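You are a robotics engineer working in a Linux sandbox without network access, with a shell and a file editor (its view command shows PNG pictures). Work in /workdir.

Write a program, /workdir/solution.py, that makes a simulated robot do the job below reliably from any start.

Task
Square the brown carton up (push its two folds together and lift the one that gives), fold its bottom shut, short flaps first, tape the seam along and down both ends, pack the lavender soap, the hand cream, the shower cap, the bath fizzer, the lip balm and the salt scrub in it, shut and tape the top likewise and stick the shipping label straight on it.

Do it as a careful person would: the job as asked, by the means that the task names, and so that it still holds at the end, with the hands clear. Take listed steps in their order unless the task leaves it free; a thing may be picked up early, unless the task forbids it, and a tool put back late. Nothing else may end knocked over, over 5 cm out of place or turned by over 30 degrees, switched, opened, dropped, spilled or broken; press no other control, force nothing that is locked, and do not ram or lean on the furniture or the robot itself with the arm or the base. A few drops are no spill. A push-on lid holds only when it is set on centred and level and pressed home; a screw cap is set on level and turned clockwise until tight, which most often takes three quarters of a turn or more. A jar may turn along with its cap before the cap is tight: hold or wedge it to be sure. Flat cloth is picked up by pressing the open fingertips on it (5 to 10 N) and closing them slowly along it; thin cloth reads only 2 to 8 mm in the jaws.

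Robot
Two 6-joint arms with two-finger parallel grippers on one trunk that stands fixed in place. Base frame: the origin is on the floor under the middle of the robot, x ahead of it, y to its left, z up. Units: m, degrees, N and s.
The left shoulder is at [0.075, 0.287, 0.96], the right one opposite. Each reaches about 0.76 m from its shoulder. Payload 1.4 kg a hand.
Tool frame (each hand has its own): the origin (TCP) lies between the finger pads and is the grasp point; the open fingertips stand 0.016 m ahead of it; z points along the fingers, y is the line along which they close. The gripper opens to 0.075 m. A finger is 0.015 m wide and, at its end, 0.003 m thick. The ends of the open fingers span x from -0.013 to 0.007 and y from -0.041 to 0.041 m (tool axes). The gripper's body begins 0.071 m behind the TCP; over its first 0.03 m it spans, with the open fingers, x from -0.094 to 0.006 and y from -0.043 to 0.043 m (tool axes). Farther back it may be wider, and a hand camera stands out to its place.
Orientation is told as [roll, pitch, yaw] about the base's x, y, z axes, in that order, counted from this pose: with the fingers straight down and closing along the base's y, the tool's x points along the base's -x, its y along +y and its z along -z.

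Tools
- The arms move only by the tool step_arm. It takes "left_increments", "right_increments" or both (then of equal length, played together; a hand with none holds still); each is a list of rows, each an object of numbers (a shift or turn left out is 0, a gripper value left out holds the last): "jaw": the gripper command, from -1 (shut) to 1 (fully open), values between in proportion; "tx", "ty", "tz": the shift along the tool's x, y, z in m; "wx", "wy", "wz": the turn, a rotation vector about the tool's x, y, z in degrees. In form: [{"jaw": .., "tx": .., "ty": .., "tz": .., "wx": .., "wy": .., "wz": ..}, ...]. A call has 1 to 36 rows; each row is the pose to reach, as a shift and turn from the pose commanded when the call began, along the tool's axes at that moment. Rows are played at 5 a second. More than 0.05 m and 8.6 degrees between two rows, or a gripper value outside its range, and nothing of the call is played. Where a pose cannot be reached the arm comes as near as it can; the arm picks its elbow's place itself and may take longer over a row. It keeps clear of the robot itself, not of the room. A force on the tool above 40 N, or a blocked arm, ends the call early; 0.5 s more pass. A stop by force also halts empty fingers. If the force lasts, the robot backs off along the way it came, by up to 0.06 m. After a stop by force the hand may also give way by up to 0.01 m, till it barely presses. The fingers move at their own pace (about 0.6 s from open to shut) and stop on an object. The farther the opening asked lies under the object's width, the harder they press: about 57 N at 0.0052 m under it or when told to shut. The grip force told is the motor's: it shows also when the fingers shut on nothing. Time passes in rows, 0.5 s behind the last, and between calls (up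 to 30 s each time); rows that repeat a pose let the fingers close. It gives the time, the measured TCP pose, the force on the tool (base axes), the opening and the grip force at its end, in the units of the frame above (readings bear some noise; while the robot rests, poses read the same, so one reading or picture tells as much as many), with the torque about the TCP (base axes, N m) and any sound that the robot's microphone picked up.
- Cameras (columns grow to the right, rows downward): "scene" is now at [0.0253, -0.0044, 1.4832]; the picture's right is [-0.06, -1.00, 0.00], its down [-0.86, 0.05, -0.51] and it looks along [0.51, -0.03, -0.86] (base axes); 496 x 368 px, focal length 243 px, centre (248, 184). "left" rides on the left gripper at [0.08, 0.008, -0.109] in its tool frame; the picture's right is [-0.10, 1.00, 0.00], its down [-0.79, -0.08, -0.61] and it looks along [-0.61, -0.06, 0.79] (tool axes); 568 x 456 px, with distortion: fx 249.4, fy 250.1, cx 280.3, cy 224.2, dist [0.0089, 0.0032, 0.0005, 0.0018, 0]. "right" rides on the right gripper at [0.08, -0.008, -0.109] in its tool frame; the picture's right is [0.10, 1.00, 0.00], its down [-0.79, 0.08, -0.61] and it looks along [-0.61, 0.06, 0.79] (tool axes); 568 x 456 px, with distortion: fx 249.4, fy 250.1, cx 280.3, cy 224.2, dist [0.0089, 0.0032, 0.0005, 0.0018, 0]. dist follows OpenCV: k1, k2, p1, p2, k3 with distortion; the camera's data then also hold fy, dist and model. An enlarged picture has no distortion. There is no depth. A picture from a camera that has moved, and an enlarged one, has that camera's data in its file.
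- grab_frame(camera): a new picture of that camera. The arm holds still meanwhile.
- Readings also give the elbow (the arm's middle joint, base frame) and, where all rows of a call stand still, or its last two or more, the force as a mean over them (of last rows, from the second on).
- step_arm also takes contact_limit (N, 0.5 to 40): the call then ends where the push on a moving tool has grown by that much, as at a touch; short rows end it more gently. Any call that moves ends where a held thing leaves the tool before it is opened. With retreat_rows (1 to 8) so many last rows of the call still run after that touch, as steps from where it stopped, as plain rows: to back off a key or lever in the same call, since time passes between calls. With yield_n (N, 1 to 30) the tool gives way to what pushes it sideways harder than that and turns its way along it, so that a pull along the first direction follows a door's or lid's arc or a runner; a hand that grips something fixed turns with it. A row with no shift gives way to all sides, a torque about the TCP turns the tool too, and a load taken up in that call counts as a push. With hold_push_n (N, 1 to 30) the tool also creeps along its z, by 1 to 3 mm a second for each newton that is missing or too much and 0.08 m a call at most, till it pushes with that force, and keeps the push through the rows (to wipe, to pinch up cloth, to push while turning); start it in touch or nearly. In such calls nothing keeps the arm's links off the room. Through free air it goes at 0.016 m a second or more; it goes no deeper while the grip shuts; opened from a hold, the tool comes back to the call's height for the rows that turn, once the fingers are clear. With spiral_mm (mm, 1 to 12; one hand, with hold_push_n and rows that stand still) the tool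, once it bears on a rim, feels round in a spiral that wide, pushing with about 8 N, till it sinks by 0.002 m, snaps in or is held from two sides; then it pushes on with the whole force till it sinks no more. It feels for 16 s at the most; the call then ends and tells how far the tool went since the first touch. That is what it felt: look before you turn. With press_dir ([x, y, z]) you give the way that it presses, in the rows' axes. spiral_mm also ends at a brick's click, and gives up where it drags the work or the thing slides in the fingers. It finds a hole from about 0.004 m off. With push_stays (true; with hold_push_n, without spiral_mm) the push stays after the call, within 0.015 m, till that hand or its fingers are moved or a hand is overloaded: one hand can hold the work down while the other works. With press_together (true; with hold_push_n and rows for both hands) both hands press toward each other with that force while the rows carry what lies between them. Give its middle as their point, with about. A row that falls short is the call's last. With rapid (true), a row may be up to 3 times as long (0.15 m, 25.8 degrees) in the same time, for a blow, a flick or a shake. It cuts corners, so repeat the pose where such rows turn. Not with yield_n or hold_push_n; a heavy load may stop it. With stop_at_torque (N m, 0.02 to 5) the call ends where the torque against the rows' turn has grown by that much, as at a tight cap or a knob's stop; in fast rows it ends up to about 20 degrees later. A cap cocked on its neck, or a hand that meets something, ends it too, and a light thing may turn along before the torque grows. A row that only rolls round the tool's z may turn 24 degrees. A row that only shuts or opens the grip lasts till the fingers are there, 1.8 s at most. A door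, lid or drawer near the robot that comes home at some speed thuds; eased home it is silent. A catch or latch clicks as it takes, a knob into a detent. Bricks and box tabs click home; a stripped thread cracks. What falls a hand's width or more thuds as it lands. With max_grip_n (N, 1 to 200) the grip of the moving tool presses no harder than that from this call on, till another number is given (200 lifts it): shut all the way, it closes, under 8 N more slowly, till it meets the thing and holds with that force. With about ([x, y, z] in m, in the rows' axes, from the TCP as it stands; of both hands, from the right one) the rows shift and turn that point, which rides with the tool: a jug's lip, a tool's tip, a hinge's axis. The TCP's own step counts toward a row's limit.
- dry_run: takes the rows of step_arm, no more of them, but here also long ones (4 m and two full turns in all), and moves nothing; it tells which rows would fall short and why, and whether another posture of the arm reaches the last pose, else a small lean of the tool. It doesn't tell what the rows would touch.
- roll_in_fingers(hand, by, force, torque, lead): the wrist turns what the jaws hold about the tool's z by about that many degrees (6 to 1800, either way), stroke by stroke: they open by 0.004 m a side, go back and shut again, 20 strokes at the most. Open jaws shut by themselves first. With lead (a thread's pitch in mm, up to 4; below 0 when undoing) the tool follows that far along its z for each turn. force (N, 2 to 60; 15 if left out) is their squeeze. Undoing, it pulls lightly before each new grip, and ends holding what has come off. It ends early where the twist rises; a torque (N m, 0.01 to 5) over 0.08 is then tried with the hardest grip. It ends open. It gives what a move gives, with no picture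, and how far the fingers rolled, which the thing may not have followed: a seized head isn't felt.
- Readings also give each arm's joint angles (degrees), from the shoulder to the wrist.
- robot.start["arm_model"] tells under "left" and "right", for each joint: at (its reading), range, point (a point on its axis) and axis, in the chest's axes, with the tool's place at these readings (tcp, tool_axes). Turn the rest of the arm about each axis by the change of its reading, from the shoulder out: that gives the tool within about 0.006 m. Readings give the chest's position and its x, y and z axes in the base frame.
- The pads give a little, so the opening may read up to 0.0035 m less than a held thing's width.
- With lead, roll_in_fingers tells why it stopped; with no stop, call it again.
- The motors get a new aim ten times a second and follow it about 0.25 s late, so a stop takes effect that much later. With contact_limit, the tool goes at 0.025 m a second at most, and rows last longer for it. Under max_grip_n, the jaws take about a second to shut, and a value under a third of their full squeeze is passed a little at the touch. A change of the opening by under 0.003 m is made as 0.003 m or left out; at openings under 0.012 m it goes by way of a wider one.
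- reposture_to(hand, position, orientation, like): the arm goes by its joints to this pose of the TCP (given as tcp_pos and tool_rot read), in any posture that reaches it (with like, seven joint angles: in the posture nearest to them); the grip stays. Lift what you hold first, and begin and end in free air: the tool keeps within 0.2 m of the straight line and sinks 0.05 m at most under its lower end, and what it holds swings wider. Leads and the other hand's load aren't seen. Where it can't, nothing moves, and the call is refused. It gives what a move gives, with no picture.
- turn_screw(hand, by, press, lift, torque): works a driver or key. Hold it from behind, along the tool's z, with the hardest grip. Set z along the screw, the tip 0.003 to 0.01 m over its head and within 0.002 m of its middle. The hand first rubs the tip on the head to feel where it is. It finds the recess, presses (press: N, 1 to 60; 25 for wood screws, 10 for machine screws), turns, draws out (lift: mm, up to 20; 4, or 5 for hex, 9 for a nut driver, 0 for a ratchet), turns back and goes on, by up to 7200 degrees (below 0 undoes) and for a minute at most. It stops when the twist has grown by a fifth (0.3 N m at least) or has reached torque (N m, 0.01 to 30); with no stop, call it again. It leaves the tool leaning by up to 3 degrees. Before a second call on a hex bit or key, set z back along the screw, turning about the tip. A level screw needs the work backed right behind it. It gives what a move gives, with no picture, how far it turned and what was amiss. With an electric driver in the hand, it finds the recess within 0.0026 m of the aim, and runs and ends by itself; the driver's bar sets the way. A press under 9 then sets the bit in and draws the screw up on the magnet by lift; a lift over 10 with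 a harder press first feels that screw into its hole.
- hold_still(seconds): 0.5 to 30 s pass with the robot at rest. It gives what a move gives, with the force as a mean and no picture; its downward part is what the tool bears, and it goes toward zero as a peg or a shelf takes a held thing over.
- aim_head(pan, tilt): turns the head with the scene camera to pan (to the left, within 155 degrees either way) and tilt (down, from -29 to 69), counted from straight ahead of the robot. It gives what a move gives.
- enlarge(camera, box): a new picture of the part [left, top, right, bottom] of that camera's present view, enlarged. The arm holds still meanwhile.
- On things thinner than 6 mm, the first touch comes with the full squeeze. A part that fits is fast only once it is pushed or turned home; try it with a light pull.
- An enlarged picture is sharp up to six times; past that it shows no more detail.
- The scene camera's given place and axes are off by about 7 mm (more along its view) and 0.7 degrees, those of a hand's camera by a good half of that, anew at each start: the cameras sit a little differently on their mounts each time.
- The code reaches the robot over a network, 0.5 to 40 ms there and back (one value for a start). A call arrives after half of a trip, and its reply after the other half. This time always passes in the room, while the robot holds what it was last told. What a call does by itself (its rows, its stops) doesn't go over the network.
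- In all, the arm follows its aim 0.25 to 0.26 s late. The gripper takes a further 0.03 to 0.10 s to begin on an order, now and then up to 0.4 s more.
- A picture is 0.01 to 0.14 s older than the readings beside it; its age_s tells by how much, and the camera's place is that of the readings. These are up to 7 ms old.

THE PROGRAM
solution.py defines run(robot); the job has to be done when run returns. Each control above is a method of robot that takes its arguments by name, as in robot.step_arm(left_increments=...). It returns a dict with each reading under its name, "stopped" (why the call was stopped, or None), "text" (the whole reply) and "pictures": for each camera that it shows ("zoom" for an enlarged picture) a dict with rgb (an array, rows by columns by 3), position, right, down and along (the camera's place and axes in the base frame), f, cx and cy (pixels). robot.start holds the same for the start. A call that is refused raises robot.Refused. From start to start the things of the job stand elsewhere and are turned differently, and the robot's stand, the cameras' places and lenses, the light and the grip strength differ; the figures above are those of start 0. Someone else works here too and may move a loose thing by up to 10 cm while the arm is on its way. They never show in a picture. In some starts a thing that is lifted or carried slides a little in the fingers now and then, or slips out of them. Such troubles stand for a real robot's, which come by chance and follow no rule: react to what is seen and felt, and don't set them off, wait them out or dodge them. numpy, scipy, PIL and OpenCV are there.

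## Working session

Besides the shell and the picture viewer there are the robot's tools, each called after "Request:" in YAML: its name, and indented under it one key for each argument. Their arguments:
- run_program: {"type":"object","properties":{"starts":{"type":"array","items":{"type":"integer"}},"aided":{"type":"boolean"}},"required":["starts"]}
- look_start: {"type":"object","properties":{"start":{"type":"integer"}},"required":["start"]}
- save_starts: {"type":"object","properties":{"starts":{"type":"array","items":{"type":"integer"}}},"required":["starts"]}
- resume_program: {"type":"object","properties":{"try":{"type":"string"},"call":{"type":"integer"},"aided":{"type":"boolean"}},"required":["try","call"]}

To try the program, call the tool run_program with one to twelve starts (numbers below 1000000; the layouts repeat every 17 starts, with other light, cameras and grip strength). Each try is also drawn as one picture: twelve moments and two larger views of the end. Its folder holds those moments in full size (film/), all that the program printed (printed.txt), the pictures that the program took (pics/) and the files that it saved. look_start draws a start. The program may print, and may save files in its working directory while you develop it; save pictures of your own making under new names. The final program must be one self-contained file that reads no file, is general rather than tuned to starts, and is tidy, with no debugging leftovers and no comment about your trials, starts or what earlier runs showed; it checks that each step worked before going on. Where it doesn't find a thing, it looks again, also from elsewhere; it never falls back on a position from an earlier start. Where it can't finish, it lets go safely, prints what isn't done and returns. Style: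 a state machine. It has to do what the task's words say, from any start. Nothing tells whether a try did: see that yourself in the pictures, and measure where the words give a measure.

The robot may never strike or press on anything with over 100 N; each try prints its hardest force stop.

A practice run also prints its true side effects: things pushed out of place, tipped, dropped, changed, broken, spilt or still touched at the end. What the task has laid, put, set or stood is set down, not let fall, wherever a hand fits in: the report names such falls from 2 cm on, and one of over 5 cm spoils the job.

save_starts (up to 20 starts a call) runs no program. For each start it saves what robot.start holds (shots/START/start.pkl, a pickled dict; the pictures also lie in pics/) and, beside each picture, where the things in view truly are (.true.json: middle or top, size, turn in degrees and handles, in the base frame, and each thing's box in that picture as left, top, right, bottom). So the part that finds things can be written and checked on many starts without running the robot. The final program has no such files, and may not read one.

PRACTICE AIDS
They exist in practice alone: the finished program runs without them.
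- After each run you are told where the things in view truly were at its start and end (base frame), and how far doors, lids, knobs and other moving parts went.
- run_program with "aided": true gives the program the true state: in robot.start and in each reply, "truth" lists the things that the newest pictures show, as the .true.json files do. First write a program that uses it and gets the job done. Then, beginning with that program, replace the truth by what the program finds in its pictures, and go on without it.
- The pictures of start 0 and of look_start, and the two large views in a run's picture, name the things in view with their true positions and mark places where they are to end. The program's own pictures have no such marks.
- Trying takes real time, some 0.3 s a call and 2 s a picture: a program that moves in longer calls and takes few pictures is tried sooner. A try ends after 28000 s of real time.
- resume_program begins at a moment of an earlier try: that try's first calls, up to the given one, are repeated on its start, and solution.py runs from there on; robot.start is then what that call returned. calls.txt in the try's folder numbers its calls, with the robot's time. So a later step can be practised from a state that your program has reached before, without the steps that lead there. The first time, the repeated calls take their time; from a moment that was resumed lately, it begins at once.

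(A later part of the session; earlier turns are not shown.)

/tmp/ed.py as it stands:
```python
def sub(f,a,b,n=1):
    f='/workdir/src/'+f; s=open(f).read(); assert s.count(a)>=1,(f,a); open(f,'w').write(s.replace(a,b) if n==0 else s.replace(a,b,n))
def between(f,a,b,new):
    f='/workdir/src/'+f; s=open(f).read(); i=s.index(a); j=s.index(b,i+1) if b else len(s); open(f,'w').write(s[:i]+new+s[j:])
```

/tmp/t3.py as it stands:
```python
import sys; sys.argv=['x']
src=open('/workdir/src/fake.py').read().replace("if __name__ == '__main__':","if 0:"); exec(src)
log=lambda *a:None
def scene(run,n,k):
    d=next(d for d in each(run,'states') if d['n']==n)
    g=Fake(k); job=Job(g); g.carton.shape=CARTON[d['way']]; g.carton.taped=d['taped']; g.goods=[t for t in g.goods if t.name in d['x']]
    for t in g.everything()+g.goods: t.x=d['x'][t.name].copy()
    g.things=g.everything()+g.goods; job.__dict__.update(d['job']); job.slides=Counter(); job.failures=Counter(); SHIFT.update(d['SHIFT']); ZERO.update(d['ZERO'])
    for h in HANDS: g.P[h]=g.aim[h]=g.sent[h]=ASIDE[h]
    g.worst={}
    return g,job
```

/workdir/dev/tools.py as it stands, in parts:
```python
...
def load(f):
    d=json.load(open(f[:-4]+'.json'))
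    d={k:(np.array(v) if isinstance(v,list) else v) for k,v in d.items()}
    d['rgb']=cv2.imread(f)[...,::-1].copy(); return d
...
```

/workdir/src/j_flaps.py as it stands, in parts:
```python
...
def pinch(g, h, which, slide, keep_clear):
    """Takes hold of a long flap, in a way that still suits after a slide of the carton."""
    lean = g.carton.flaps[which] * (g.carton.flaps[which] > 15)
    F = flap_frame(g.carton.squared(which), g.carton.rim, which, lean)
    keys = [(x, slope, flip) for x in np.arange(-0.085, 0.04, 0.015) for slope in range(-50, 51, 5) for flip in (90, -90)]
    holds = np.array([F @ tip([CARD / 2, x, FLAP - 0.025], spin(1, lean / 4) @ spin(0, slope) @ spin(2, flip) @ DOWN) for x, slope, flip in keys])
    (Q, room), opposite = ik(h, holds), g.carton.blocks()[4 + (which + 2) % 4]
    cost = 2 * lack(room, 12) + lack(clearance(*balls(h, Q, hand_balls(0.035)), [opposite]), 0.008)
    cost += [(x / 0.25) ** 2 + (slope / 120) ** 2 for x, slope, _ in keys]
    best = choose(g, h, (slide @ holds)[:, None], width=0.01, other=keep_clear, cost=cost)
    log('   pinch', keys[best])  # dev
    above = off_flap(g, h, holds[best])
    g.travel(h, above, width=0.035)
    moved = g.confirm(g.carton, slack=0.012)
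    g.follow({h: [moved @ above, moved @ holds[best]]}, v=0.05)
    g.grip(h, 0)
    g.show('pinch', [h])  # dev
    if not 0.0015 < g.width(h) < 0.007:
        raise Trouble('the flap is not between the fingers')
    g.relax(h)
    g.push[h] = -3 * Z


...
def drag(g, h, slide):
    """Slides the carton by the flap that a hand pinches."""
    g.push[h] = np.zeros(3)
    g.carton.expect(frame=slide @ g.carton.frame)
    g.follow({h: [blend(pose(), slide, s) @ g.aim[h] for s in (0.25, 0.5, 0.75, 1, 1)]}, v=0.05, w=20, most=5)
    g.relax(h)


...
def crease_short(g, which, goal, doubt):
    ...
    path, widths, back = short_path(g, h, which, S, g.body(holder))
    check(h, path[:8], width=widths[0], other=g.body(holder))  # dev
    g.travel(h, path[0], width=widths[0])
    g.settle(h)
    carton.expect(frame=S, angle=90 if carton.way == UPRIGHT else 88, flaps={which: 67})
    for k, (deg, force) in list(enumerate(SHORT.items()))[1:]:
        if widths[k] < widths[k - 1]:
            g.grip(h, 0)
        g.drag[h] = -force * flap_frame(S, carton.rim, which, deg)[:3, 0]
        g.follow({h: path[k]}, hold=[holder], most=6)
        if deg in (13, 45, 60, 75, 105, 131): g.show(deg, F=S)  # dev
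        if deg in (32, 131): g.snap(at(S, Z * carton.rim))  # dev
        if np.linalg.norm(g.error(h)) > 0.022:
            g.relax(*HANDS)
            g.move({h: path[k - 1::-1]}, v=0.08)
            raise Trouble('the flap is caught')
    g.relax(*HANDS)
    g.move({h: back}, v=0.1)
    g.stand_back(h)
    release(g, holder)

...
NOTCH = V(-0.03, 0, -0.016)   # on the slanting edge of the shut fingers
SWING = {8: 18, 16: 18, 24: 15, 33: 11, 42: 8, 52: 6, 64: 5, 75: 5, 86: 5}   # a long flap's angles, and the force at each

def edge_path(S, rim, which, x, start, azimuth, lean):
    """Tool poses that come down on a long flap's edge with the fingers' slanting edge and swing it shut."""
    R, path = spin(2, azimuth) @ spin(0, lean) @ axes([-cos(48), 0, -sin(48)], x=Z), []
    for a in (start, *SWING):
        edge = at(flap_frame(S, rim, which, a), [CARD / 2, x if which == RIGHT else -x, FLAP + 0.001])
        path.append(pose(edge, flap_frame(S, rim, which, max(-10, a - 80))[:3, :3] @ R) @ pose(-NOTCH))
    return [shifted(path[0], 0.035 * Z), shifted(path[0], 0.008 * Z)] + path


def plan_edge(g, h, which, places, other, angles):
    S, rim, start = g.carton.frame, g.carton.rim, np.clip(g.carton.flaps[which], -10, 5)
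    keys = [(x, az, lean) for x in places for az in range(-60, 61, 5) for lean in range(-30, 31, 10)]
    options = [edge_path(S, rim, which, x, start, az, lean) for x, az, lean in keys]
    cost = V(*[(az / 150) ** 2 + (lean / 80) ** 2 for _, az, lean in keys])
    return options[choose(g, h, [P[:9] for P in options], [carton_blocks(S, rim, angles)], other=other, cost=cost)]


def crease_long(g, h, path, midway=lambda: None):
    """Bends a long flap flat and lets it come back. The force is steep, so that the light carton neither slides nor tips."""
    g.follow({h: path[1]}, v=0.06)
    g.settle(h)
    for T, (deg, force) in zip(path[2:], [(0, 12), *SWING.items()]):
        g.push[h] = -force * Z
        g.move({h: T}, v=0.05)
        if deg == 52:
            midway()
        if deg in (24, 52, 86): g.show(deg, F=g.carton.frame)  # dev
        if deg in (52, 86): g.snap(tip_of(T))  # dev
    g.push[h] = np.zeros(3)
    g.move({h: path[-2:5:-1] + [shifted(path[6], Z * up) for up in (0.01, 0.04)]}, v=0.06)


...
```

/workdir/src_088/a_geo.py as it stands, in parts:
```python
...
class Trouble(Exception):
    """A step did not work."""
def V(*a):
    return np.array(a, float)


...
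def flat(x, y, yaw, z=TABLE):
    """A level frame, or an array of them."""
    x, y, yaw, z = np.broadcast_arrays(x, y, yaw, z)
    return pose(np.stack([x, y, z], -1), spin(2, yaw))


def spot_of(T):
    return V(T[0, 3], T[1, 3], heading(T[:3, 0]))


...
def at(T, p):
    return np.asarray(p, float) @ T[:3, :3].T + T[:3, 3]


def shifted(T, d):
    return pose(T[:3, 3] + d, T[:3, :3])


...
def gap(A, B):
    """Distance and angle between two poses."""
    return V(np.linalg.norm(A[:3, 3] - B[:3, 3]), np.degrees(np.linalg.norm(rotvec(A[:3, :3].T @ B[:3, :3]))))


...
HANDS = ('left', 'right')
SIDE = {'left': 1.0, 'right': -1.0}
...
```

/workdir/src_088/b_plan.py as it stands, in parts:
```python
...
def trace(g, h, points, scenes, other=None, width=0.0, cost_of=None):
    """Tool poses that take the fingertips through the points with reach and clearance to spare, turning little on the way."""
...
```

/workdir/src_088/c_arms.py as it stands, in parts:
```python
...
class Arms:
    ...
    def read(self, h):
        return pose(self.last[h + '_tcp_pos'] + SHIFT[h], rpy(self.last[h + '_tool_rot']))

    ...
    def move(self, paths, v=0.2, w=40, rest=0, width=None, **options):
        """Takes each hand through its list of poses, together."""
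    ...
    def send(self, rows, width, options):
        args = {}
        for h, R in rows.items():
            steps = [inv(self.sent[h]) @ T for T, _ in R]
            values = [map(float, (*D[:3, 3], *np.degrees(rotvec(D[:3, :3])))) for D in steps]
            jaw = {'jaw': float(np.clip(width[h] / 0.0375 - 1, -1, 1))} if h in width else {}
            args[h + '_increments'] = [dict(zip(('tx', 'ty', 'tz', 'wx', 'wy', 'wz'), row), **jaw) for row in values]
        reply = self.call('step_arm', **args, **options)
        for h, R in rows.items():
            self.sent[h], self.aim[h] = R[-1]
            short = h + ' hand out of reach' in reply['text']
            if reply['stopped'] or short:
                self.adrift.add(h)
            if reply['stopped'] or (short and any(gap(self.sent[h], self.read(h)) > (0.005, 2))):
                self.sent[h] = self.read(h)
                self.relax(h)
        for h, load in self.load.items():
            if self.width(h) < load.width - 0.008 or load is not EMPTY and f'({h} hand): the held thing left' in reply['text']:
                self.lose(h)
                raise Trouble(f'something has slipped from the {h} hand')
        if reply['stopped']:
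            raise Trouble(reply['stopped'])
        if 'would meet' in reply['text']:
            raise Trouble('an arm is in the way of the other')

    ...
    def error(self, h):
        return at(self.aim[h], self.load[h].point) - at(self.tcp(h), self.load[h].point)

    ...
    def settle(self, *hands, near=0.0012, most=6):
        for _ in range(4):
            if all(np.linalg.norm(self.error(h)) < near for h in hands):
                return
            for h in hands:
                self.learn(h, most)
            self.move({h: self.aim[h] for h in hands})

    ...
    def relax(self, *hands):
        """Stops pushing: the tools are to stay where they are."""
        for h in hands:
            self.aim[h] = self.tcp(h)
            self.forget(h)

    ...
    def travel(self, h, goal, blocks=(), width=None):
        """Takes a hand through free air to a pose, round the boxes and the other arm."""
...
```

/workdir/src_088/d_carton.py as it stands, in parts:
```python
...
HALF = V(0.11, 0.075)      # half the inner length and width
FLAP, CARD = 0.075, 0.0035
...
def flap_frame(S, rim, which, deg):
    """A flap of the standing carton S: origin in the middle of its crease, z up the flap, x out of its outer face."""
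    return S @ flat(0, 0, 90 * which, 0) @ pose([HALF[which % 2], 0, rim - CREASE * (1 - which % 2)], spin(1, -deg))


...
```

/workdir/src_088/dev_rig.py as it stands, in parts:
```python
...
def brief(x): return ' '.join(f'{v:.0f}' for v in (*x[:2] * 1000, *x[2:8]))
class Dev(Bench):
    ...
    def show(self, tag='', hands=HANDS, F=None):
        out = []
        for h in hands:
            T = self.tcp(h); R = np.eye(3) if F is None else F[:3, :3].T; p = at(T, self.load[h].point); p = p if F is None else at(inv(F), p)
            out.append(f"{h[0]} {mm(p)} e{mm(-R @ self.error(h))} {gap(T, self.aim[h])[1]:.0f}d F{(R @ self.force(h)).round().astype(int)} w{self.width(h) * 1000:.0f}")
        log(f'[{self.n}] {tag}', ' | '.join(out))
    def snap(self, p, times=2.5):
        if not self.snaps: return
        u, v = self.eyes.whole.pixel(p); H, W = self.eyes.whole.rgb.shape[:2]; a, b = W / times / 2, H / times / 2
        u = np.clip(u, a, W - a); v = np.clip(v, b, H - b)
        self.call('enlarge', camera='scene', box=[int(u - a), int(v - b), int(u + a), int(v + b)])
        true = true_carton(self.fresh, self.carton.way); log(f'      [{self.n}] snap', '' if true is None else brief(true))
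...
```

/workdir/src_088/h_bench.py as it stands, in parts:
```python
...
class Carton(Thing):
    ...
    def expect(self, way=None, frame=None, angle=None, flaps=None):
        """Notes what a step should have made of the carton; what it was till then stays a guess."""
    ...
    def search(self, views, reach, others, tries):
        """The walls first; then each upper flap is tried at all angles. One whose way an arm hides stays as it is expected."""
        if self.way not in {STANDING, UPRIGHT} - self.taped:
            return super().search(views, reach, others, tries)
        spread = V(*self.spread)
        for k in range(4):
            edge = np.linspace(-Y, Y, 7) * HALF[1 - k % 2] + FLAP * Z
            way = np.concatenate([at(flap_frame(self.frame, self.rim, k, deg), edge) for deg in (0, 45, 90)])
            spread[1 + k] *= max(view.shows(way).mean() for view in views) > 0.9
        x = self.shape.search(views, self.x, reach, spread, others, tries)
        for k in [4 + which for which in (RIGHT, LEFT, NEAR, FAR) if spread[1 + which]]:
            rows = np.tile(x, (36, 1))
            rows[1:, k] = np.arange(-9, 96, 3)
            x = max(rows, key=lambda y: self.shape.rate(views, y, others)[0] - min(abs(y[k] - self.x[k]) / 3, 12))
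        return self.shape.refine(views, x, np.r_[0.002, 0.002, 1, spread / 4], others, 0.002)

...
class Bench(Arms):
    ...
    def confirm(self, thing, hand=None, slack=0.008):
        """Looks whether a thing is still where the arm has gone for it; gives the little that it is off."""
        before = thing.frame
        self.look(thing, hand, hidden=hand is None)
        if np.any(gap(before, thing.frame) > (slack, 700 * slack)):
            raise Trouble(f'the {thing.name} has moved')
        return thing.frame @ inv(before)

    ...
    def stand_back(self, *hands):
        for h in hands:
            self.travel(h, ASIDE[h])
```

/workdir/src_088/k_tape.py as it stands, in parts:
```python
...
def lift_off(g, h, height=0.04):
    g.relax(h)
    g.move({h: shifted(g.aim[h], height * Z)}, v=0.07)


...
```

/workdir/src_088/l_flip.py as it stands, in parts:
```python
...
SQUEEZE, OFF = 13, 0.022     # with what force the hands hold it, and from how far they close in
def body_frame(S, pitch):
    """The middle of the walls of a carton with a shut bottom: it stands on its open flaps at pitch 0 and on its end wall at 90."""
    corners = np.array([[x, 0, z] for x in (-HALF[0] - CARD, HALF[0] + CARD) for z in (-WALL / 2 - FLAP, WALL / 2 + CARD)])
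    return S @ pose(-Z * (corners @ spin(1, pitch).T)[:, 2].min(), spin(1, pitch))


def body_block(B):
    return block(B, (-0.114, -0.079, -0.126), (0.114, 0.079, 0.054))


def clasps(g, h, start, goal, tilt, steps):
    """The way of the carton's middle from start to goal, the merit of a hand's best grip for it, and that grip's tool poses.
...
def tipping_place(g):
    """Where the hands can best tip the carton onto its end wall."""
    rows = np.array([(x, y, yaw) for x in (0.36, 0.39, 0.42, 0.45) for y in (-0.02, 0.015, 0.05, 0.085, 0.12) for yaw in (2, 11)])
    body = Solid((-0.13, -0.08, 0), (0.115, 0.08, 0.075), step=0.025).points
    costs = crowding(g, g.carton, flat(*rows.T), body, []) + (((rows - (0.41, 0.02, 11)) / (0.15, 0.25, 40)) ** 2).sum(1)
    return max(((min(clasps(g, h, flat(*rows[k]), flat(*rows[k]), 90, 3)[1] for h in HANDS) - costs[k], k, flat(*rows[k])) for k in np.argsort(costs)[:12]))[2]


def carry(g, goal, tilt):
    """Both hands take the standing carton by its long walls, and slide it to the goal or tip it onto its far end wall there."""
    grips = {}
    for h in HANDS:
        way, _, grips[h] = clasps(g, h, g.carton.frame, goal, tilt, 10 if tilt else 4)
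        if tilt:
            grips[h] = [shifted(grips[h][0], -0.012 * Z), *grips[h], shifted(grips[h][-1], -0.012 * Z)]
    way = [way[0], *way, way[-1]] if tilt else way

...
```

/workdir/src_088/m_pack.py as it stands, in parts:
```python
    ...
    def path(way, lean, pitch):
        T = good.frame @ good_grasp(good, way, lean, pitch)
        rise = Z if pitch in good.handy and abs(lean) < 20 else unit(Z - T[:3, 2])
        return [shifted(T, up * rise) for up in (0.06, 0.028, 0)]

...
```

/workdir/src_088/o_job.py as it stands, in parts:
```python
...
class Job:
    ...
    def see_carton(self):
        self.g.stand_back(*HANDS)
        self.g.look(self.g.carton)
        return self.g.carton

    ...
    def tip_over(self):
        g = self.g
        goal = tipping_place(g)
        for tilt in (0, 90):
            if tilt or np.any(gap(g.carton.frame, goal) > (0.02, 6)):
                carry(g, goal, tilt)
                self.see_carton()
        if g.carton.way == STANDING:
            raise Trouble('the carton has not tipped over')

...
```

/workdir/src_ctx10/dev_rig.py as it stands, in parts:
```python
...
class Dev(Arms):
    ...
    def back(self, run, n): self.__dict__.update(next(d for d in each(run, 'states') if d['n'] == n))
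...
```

```bash
cd /workdir/src; cat > /tmp/e.py <<'E'
exec(open('/tmp/ed.py').read())
between('c_arms.py', "        for h, R in rows.items():\n            self.sent[h], self.aim[h] = R[-1]\n", "        for h, load in self.load.items():", """        for h, R in rows.items():
            self.sent[h], self.aim[h] = R[-1]
        for h in HANDS:     # a stop sets the commands of both arms to where they are
            short = h + ' hand out of reach' in reply['text']
            if reply['stopped'] or short:
                self.adrift.add(h)
            if reply['stopped'] or (short and any(gap(self.sent[h], self.read(h)) > (0.005, 2))):
                self.sent[h] = self.read(h)
                self.relax(h)
""")
sub('j_flaps.py', "g.carton.flaps[which] * (g.carton.flaps[which] > 15)", "g.carton.flaps[which] * (abs(g.carton.flaps[which]) > 15)")
sub('j_flaps.py', """        g.drag[h] = -force * flap_frame(S, carton.rim, which, deg)[:3, 0]
""", """        inward = -flap_frame(S, carton.rim, which, deg)[:3, 0]
        g.drag[h] = force * inward
""")
sub('j_flaps.py', "if np.linalg.norm(g.error(h)) > 0.022:", "if inward @ g.error(h) > 0.021 or np.linalg.norm(g.error(h)) > 0.035:")
sub('j_flaps.py', "SWING = {8: 18,", "SWING = {3: 9, 8: 18,")
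sub('j_flaps.py', "    for a in (start, *SWING):\n", "    for a in (start, start / 2, *SWING):\n")
sub('j_flaps.py', "flap_frame(S, rim, which, max(-10, a - 80))", "flap_frame(S, rim, which, min(a + 15, max(-10, a - 80)))")
sub('j_flaps.py', "np.clip(g.carton.flaps[which], -10, 5)", "min(g.carton.flaps[which], 3)")
sub('j_flaps.py', "[P[:9] for P in options]", "[P[:4] + P[6:11] for P in options]")
sub('j_flaps.py', '''    """Bends a long flap flat and lets it come back. The force is steep, so that the light carton neither slides nor tips."""
''', '''    """Bends a long flap flat and lets it come back. The force is steep, so that the light carton neither slides nor tips,
    and small until the flap leans inward."""
''')
sub('j_flaps.py', """zip(path[2:], [(0, 12), *SWING.items()]):
        g.push[h] = -force * Z
        g.move({h: T}, v=0.05)
""", """zip(path[2:], [(0, 3.5), (0, 5), *SWING.items()]):
        g.push[h] = -force * Z
        g.move({h: T}, v=0.05)
        if deg < 24: g.show(deg, [h], F=g.carton.frame)  # dev
        if np.linalg.norm(g.error(h)) > 0.03:
            lift_off(g, h)
            raise Trouble('the flap does not follow the fingers')
""")
sub('j_flaps.py', "path[-2:5:-1] + [shifted(path[6], Z * up)", "path[-2:7:-1] + [shifted(path[8], Z * up)")
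sub('h_bench.py', """            rows = np.tile(x, (36, 1))
            rows[1:, k] = np.arange(-9, 96, 3)
""", """            angles = np.r_[x[k], np.arange(-9, 96, 3), np.arange(-57, -9, 3) if k % 2 else []]
            rows = np.tile(x, (len(angles), 1))
            rows[:, k] = angles
""")
sub('l_flip.py', "def carry(g, goal, tilt):", '''def turn_right(g, deg):
    """Turns the standing carton where it is: each hand's tips push on one long wall, near opposite ends."""
    ways, paths = [body_frame(g.carton.frame @ flat(0, 0, -deg * s, 0), 0) for s in (0, 0, 0.25, 0.5, 0.75, 1, 1)], {}
    for h in HANDS:
        points = [at(B, SIDE[h] * V(0.075, HALF[1] + CARD + off, 0) - 0.015 * Z) for B, off in zip(ways, (OFF, *[0.003] * 5, OFF))]
        paths[h] = trace(g, h, points, [[body_block(B)] for B in ways])
        g.travel(h, paths[h][0], width=0)
    g.confirm(g.carton)
    g.settle(*HANDS, near=0.002)
    g.carton.expect(frame=ways[-1])
    g.move({h: P[1:] for h, P in paths.items()}, v=0.03)
    g.snap(ways[-1][:3, 3], 2)  # dev


def carry(g, goal, tilt):''')
sub('o_job.py', """        for tilt in (0, 90):
""", """        if g.carton.x[2] > 30 and min(clasps(g, h, g.carton.frame, goal, 0, 4)[1] for h in HANDS) < 0.3:
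            turn_right(g, g.carton.x[2] - 22)
            self.see_carton()
        for tilt in (0, 0, 90):
""")
E
python3 /tmp/e.py; cat > /tmp/t4.py <<'E'
exec(open('/tmp/t3.py').read())
g,job=scene('089_start23',382,6); goal=tipping_place(g); print(brief(spot_of(goal)))
for st in [(.399,-.006,43),(.399,-.006,55),(.44,0.0,43),(.44,.04,50),(.38,.05,50),(.36,.1,45),(.35,.0,40),(.47,.06,40),(.47,-.02,40)]:
    g.carton.x[:3]=st; log=print; g.worst={}; turn_right(g,st[2]-22); log=lambda *a:None
    print(st,{k:round(v[0]) for k,v in g.worst.items()},[round(clasps(g,h,g.carton.frame,goal,0,4)[1],2) for h in HANDS])
    g.stand_back(*HANDS)
E
python3 /tmp/t4.py
```

```text
450 -20 11
   trace left 0.0 26/35 29/16 31/18 34/18 36/18 39/18 37/37
   trace right 0.0 30/35 32/16 32/16 32/17 32/18 32/18 33/37
(0.399, -0.006, 43) {'l room': 20, 'l apart': 60, 'l clear': 60, 'r room': 12, 'r apart': 60, 'r clear': 54} [np.float64(0.94), np.float64(1.15)]
   trace left 0.0 18/32 22/13 24/14 24/15 24/15 24/15 27/34
   trace right 0.0 18/33 23/14 23/17 23/19 23/20 23/21 24/40
(0.399, -0.006, 55) {'l room': 17, 'l apart': 60, 'l clear': 60, 'r room': 12, 'r apart': 60, 'r clear': 40} [np.float64(0.94), np.float64(1.15)]
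   trace left 0.0 22/36 26/17 28/17 31/17 33/16 36/16 33/35
   trace right 0.0 23/34 28/15 32/17 33/18 32/19 32/19 33/34
(0.44, 0.0, 43) {'l room': 20, 'l apart': 60, 'l clear': 54, 'r room': 11, 'r apart': 60, 'r clear': 34} [np.float64(1.1), np.float64(1.07)]
   trace left 0.0 22/36 25/17 29/20 31/21 33/20 34/20 36/39
   trace right 0.0 21/33 22/14 22/16 22/18 22/20 22/21 22/40
(0.44, 0.04, 50) {'l room': 19, 'l apart': 60, 'l clear': 45, 'r room': 12, 'r apart': 60, 'r clear': 33} [np.float64(1.09), np.float64(1.14)]
   trace left 0.0 20/34 22/15 25/17 28/18 31/18 34/18 34/37
   trace right 0.0 21/34 26/15 29/16 32/16 35/16 38/15 34/34
(0.38, 0.05, 50) {'l room': 19, 'l apart': 60, 'l clear': 60, 'r room': 11, 'r apart': 60, 'r clear': 60} [np.float64(0.86), np.float64(1.22)]
   trace left 0.0 25/36 25/17 27/18 29/18 31/18 33/19 31/38
   trace right 0.0 22/37 22/18 22/18 22/18 22/17 22/17 22/36
(0.36, 0.1, 45) {'l room': 18, 'l apart': 60, 'l clear': 60, 'r room': 12, 'r apart': 60, 'r clear': 60} [np.float64(0.88), np.float64(1.18)]
   trace left 0.0 22/35 24/16 26/17 26/17 25/18 25/18 30/37
   trace right 0.0 21/37 26/18 28/18 30/18 32/18 34/18 29/37
(0.35, 0.0, 40) {'l room': 17, 'l apart': 60, 'l clear': 60, 'r room': 11, 'r apart': 60, 'r clear': 52} [np.float64(0.56), np.float64(1.21)]
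   trace left 0.0 35/35 35/18 35/18 34/18 33/18 33/19 36/18
   trace right 0.0 22/36 22/17 22/18 22/19 22/20 22/21 22/40
(0.47, 0.06, 40) {'l room': 18, 'l apart': 60, 'l clear': 18, 'r room': 12, 'r apart': 60, 'r clear': 47} [np.float64(1.16), np.float64(1.04)]
   trace left 0.0 27/40 28/21 30/21 31/21 32/20 33/20 33/39
   trace right 0.0 22/34 22/15 22/16 22/17 22/18 22/19 22/38
(0.47, -0.02, 40) {'l room': 15, 'l apart': 60, 'l clear': 56, 'r room': 13, 'r apart': 60, 'r clear': 49} [np.float64(1.15), np.float64(0.96)]
```

```bash
cd /workdir/src; ls -la; cat mk.sh all.sh x3.py; wc -l *.py; ls /workdir | head -50
```

```text
total 236
drwxr-xr-x  2 agent agent  4096 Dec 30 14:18 .
drwxr-xr-x 16 agent agent  4096 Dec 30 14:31 ..
-rw-r--r--  1 agent agent  7088 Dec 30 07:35 a_geo.py
-rwxr-xr-x  1 agent agent   379 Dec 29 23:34 all.sh
-rw-r--r--  1 agent agent 10055 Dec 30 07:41 b_plan.py
-rw-r--r--  1 agent agent 10131 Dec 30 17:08 c_arms.py
-rw-r--r--  1 agent agent  1104 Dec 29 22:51 d_carton.py
-rw-r--r--  1 agent agent  7718 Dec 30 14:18 dev_rig.py
-rw-r--r--  1 agent agent 14648 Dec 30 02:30 e_eyes.py
-rw-r--r--  1 agent agent  7755 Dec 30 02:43 f_fit.py
-rw-r--r--  1 agent agent  5658 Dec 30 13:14 fake.py
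-rw-r--r--  1 agent agent  3471 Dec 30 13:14 g_shapes.py
-rw-r--r--  1 agent agent 17644 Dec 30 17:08 h_bench.py
-rw-r--r--  1 agent agent 11713 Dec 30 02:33 i_square.py
-rw-r--r--  1 agent agent 12438 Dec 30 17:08 j_flaps.py
-rw-r--r--  1 agent agent  6968 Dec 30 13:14 k_gun.py
-rw-r--r--  1 agent agent  8223 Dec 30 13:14 k_tape.py
-rw-r--r--  1 agent agent  4978 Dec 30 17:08 l_flip.py
-rw-r--r--  1 agent agent  4292 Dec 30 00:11 lib.py
-rw-r--r--  1 agent agent  6320 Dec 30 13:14 m_pack.py
-rwxr-xr-x  1 agent agent   155 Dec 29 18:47 mk.sh
-rw-r--r--  1 agent agent  5065 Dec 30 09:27 n_label.py
-rw-r--r--  1 agent agent  9793 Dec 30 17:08 o_job.py
-rw-r--r--  1 agent agent   356 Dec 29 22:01 x1.py
-rw-r--r--  1 agent agent  1070 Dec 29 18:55 x2.py
-rw-r--r--  1 agent agent    69 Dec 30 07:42 x3.py
-rw-r--r--  1 agent agent  1943 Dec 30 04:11 x4.py
-rw-r--r--  1 agent agent   922 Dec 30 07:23 x5.py
-rw-r--r--  1 agent agent  1943 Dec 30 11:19 x6.py
-rw-r--r--  1 agent agent   242 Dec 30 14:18 x7.py
#!/bin/bash
cd /workdir/src; cat [a-z]_*.py dev_rig.py "$@" > /workdir/solution.py; python3 -c "import ast;ast.parse(open('/workdir/solution.py').read())"
#!/bin/bash
cd /workdir/src; export OMP_NUM_THREADS=1 OPENBLAS_NUM_THREADS=1
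(timeout 570 python3 fake.py ${1:-0,1,2,3,4,5,6,7} $3 > /tmp/a.txt 2>&1 &  timeout 570 python3 fake.py ${2:-8,9,10,11,12,13,14,15,16} $3 > /tmp/b.txt 2>&1; wait); cat /tmp/a.txt /tmp/b.txt | grep -v -E 'job is done|^Trouble' | sed -e 's/«[^»]*»//g' -e 's/ robot [0-9]*s cpu [0-9]*s//' | cut -c1-200
def trial(g, job):
    g.strict = False; job.TRIES = 3
    job.run()
   211 a_geo.py
   183 b_plan.py
   209 c_arms.py
    26 d_carton.py
   100 dev_rig.py
   243 e_eyes.py
   134 f_fit.py
    76 fake.py
    51 g_shapes.py
   331 h_bench.py
   200 i_square.py
   241 j_flaps.py
   135 k_gun.py
   180 k_tape.py
    90 l_flip.py
    59 lib.py
   118 m_pack.py
    95 n_label.py
   226 o_job.py
     4 x1.py
    15 x2.py
     3 x3.py
    38 x4.py
    14 x5.py
    41 x6.py
     6 x7.py
  3029 total
__pycache__
dev
last.sh
mont.py
pics
runs
shots
solution.py
src
src_075
src_076
src_079
src_080
src_084
src_088
src_ctx10
start0
```

```bash
cd /workdir/src; ./all.sh
```

```text
--- 0 high 1.08 | square 416 177 -0 | overbend 415 102 -0 | far_flap 429 12 34 | pack^ 399 -44 31 | far_flap^ 429 12 34
    near_flap: l apart 10@crease_short , r apart 10@crease_short 
    right_flap: l apart 15@leave 
--- 1 high 1.08 | square 458 125 -7 | overbend 451 65 -7 | far_flap 401 19 32 | pack^ 371 -12 30 | far_flap^ 407 15 33
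--- 2 high 1.23 | square 417 232 -3 | overbend 410 112 -3 | far_flap 381 54 33 | pack^ 332 21 30 | far_flap^ 403 66 34
--- 3 high 1.08 | square 364 217 15 | overbend 396 102 15 | far_flap 375 77 33 | pack^ 313 43 18 | far_flap^ 406 84 37
--- 4 high 1.08 | square 352 79 13 | overbend 383 -52 13 | far_flap 390 20 32 | pack^ 364 -6 30 | far_flap^ 408 -5 31
--- 5 high 1.08 | square 450 137 -8 | overbend 437 48 -8 | far_flap 429 11 34 | pack^ 395 -22 22 | far_flap^ 429 11 34
    near_flap: l apart 10@crease_short , r apart 10@crease_short 
    right_flap: l apart 15@leave 
--- 6 high 1.08 | square 422 97 -2 | overbend 421 82 -2 | far_flap 427 7 34 | pack^ 398 -42 32 | far_flap^ 427 7 34
--- 7 high 1.08 | square 417 171 -1 | overbend 417 96 -1 | far_flap 429 11 34 | pack^ 399 -25 36 | far_flap^ 429 11 34
    square: l clear 4@push_folds/tape gun 
    near_flap: l apart 10@crease_short , r apart 10@crease_short 
    right_flap: l apart 15@leave 
--- 8 high 1.08 | square 401 107 10 | overbend 406 78 10 | far_flap 390 20 32 | pack^ 364 -6 30 | far_flap^ 407 15 33
--- 9 high 1.08 | square 379 152 14 | overbend 415 7 14 | far_flap 390 20 32 | pack^ 337 18 27 | far_flap^ 407 15 33
--- 10 high 1.08 | square 394 111 9 | overbend 397 96 9 | far_flap 390 20 32 | pack^ 363 -6 31 | far_flap^ 407 15 33
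--- 11 high 1.08 | square 387 107 15 | overbend 391 93 15 | far_flap 390 20 32 | pack^ 364 -6 30 | far_flap^ 407 15 33
--- 12 high 1.08 | square 440 199 -11 | overbend 423 110 -11 | far_flap 396 60 33 | pack^ 356 13 12 | far_flap^ 407 70 36
    overbend: l room 2@overbend 
--- 13 high 1.21 | square 396 198 4 | overbend 403 108 4 | far_flap 386 51 33 | pack^ 323 29 24 | far_flap^ 407 52 35
--- 14 high 1.08 | square 421 209 -5 | overbend 413 119 -5 | far_flap 403 35 33 | pack^ 372 9 32 | far_flap^ 407 38 34
--- 15 high 1.08 | square 347 203 10 | overbend 371 70 10 | far_flap 422 57 37 | pack^ 313 42 17 | far_flap^ 422 57 37
    tip_over: l clear 4@travel:carry/label feeder 
    pack^: r clear 3@pick/bath fizzer 
--- 16 high 1.08 | square 426 134 0 | overbend 426 89 0 | far_flap 429 12 34 | pack^ 399 -44 31 | far_flap^ 429 12 34
    near_flap: l apart 10@crease_short , r apart 10@crease_short 
    right_flap: l apart 15@leave 
```

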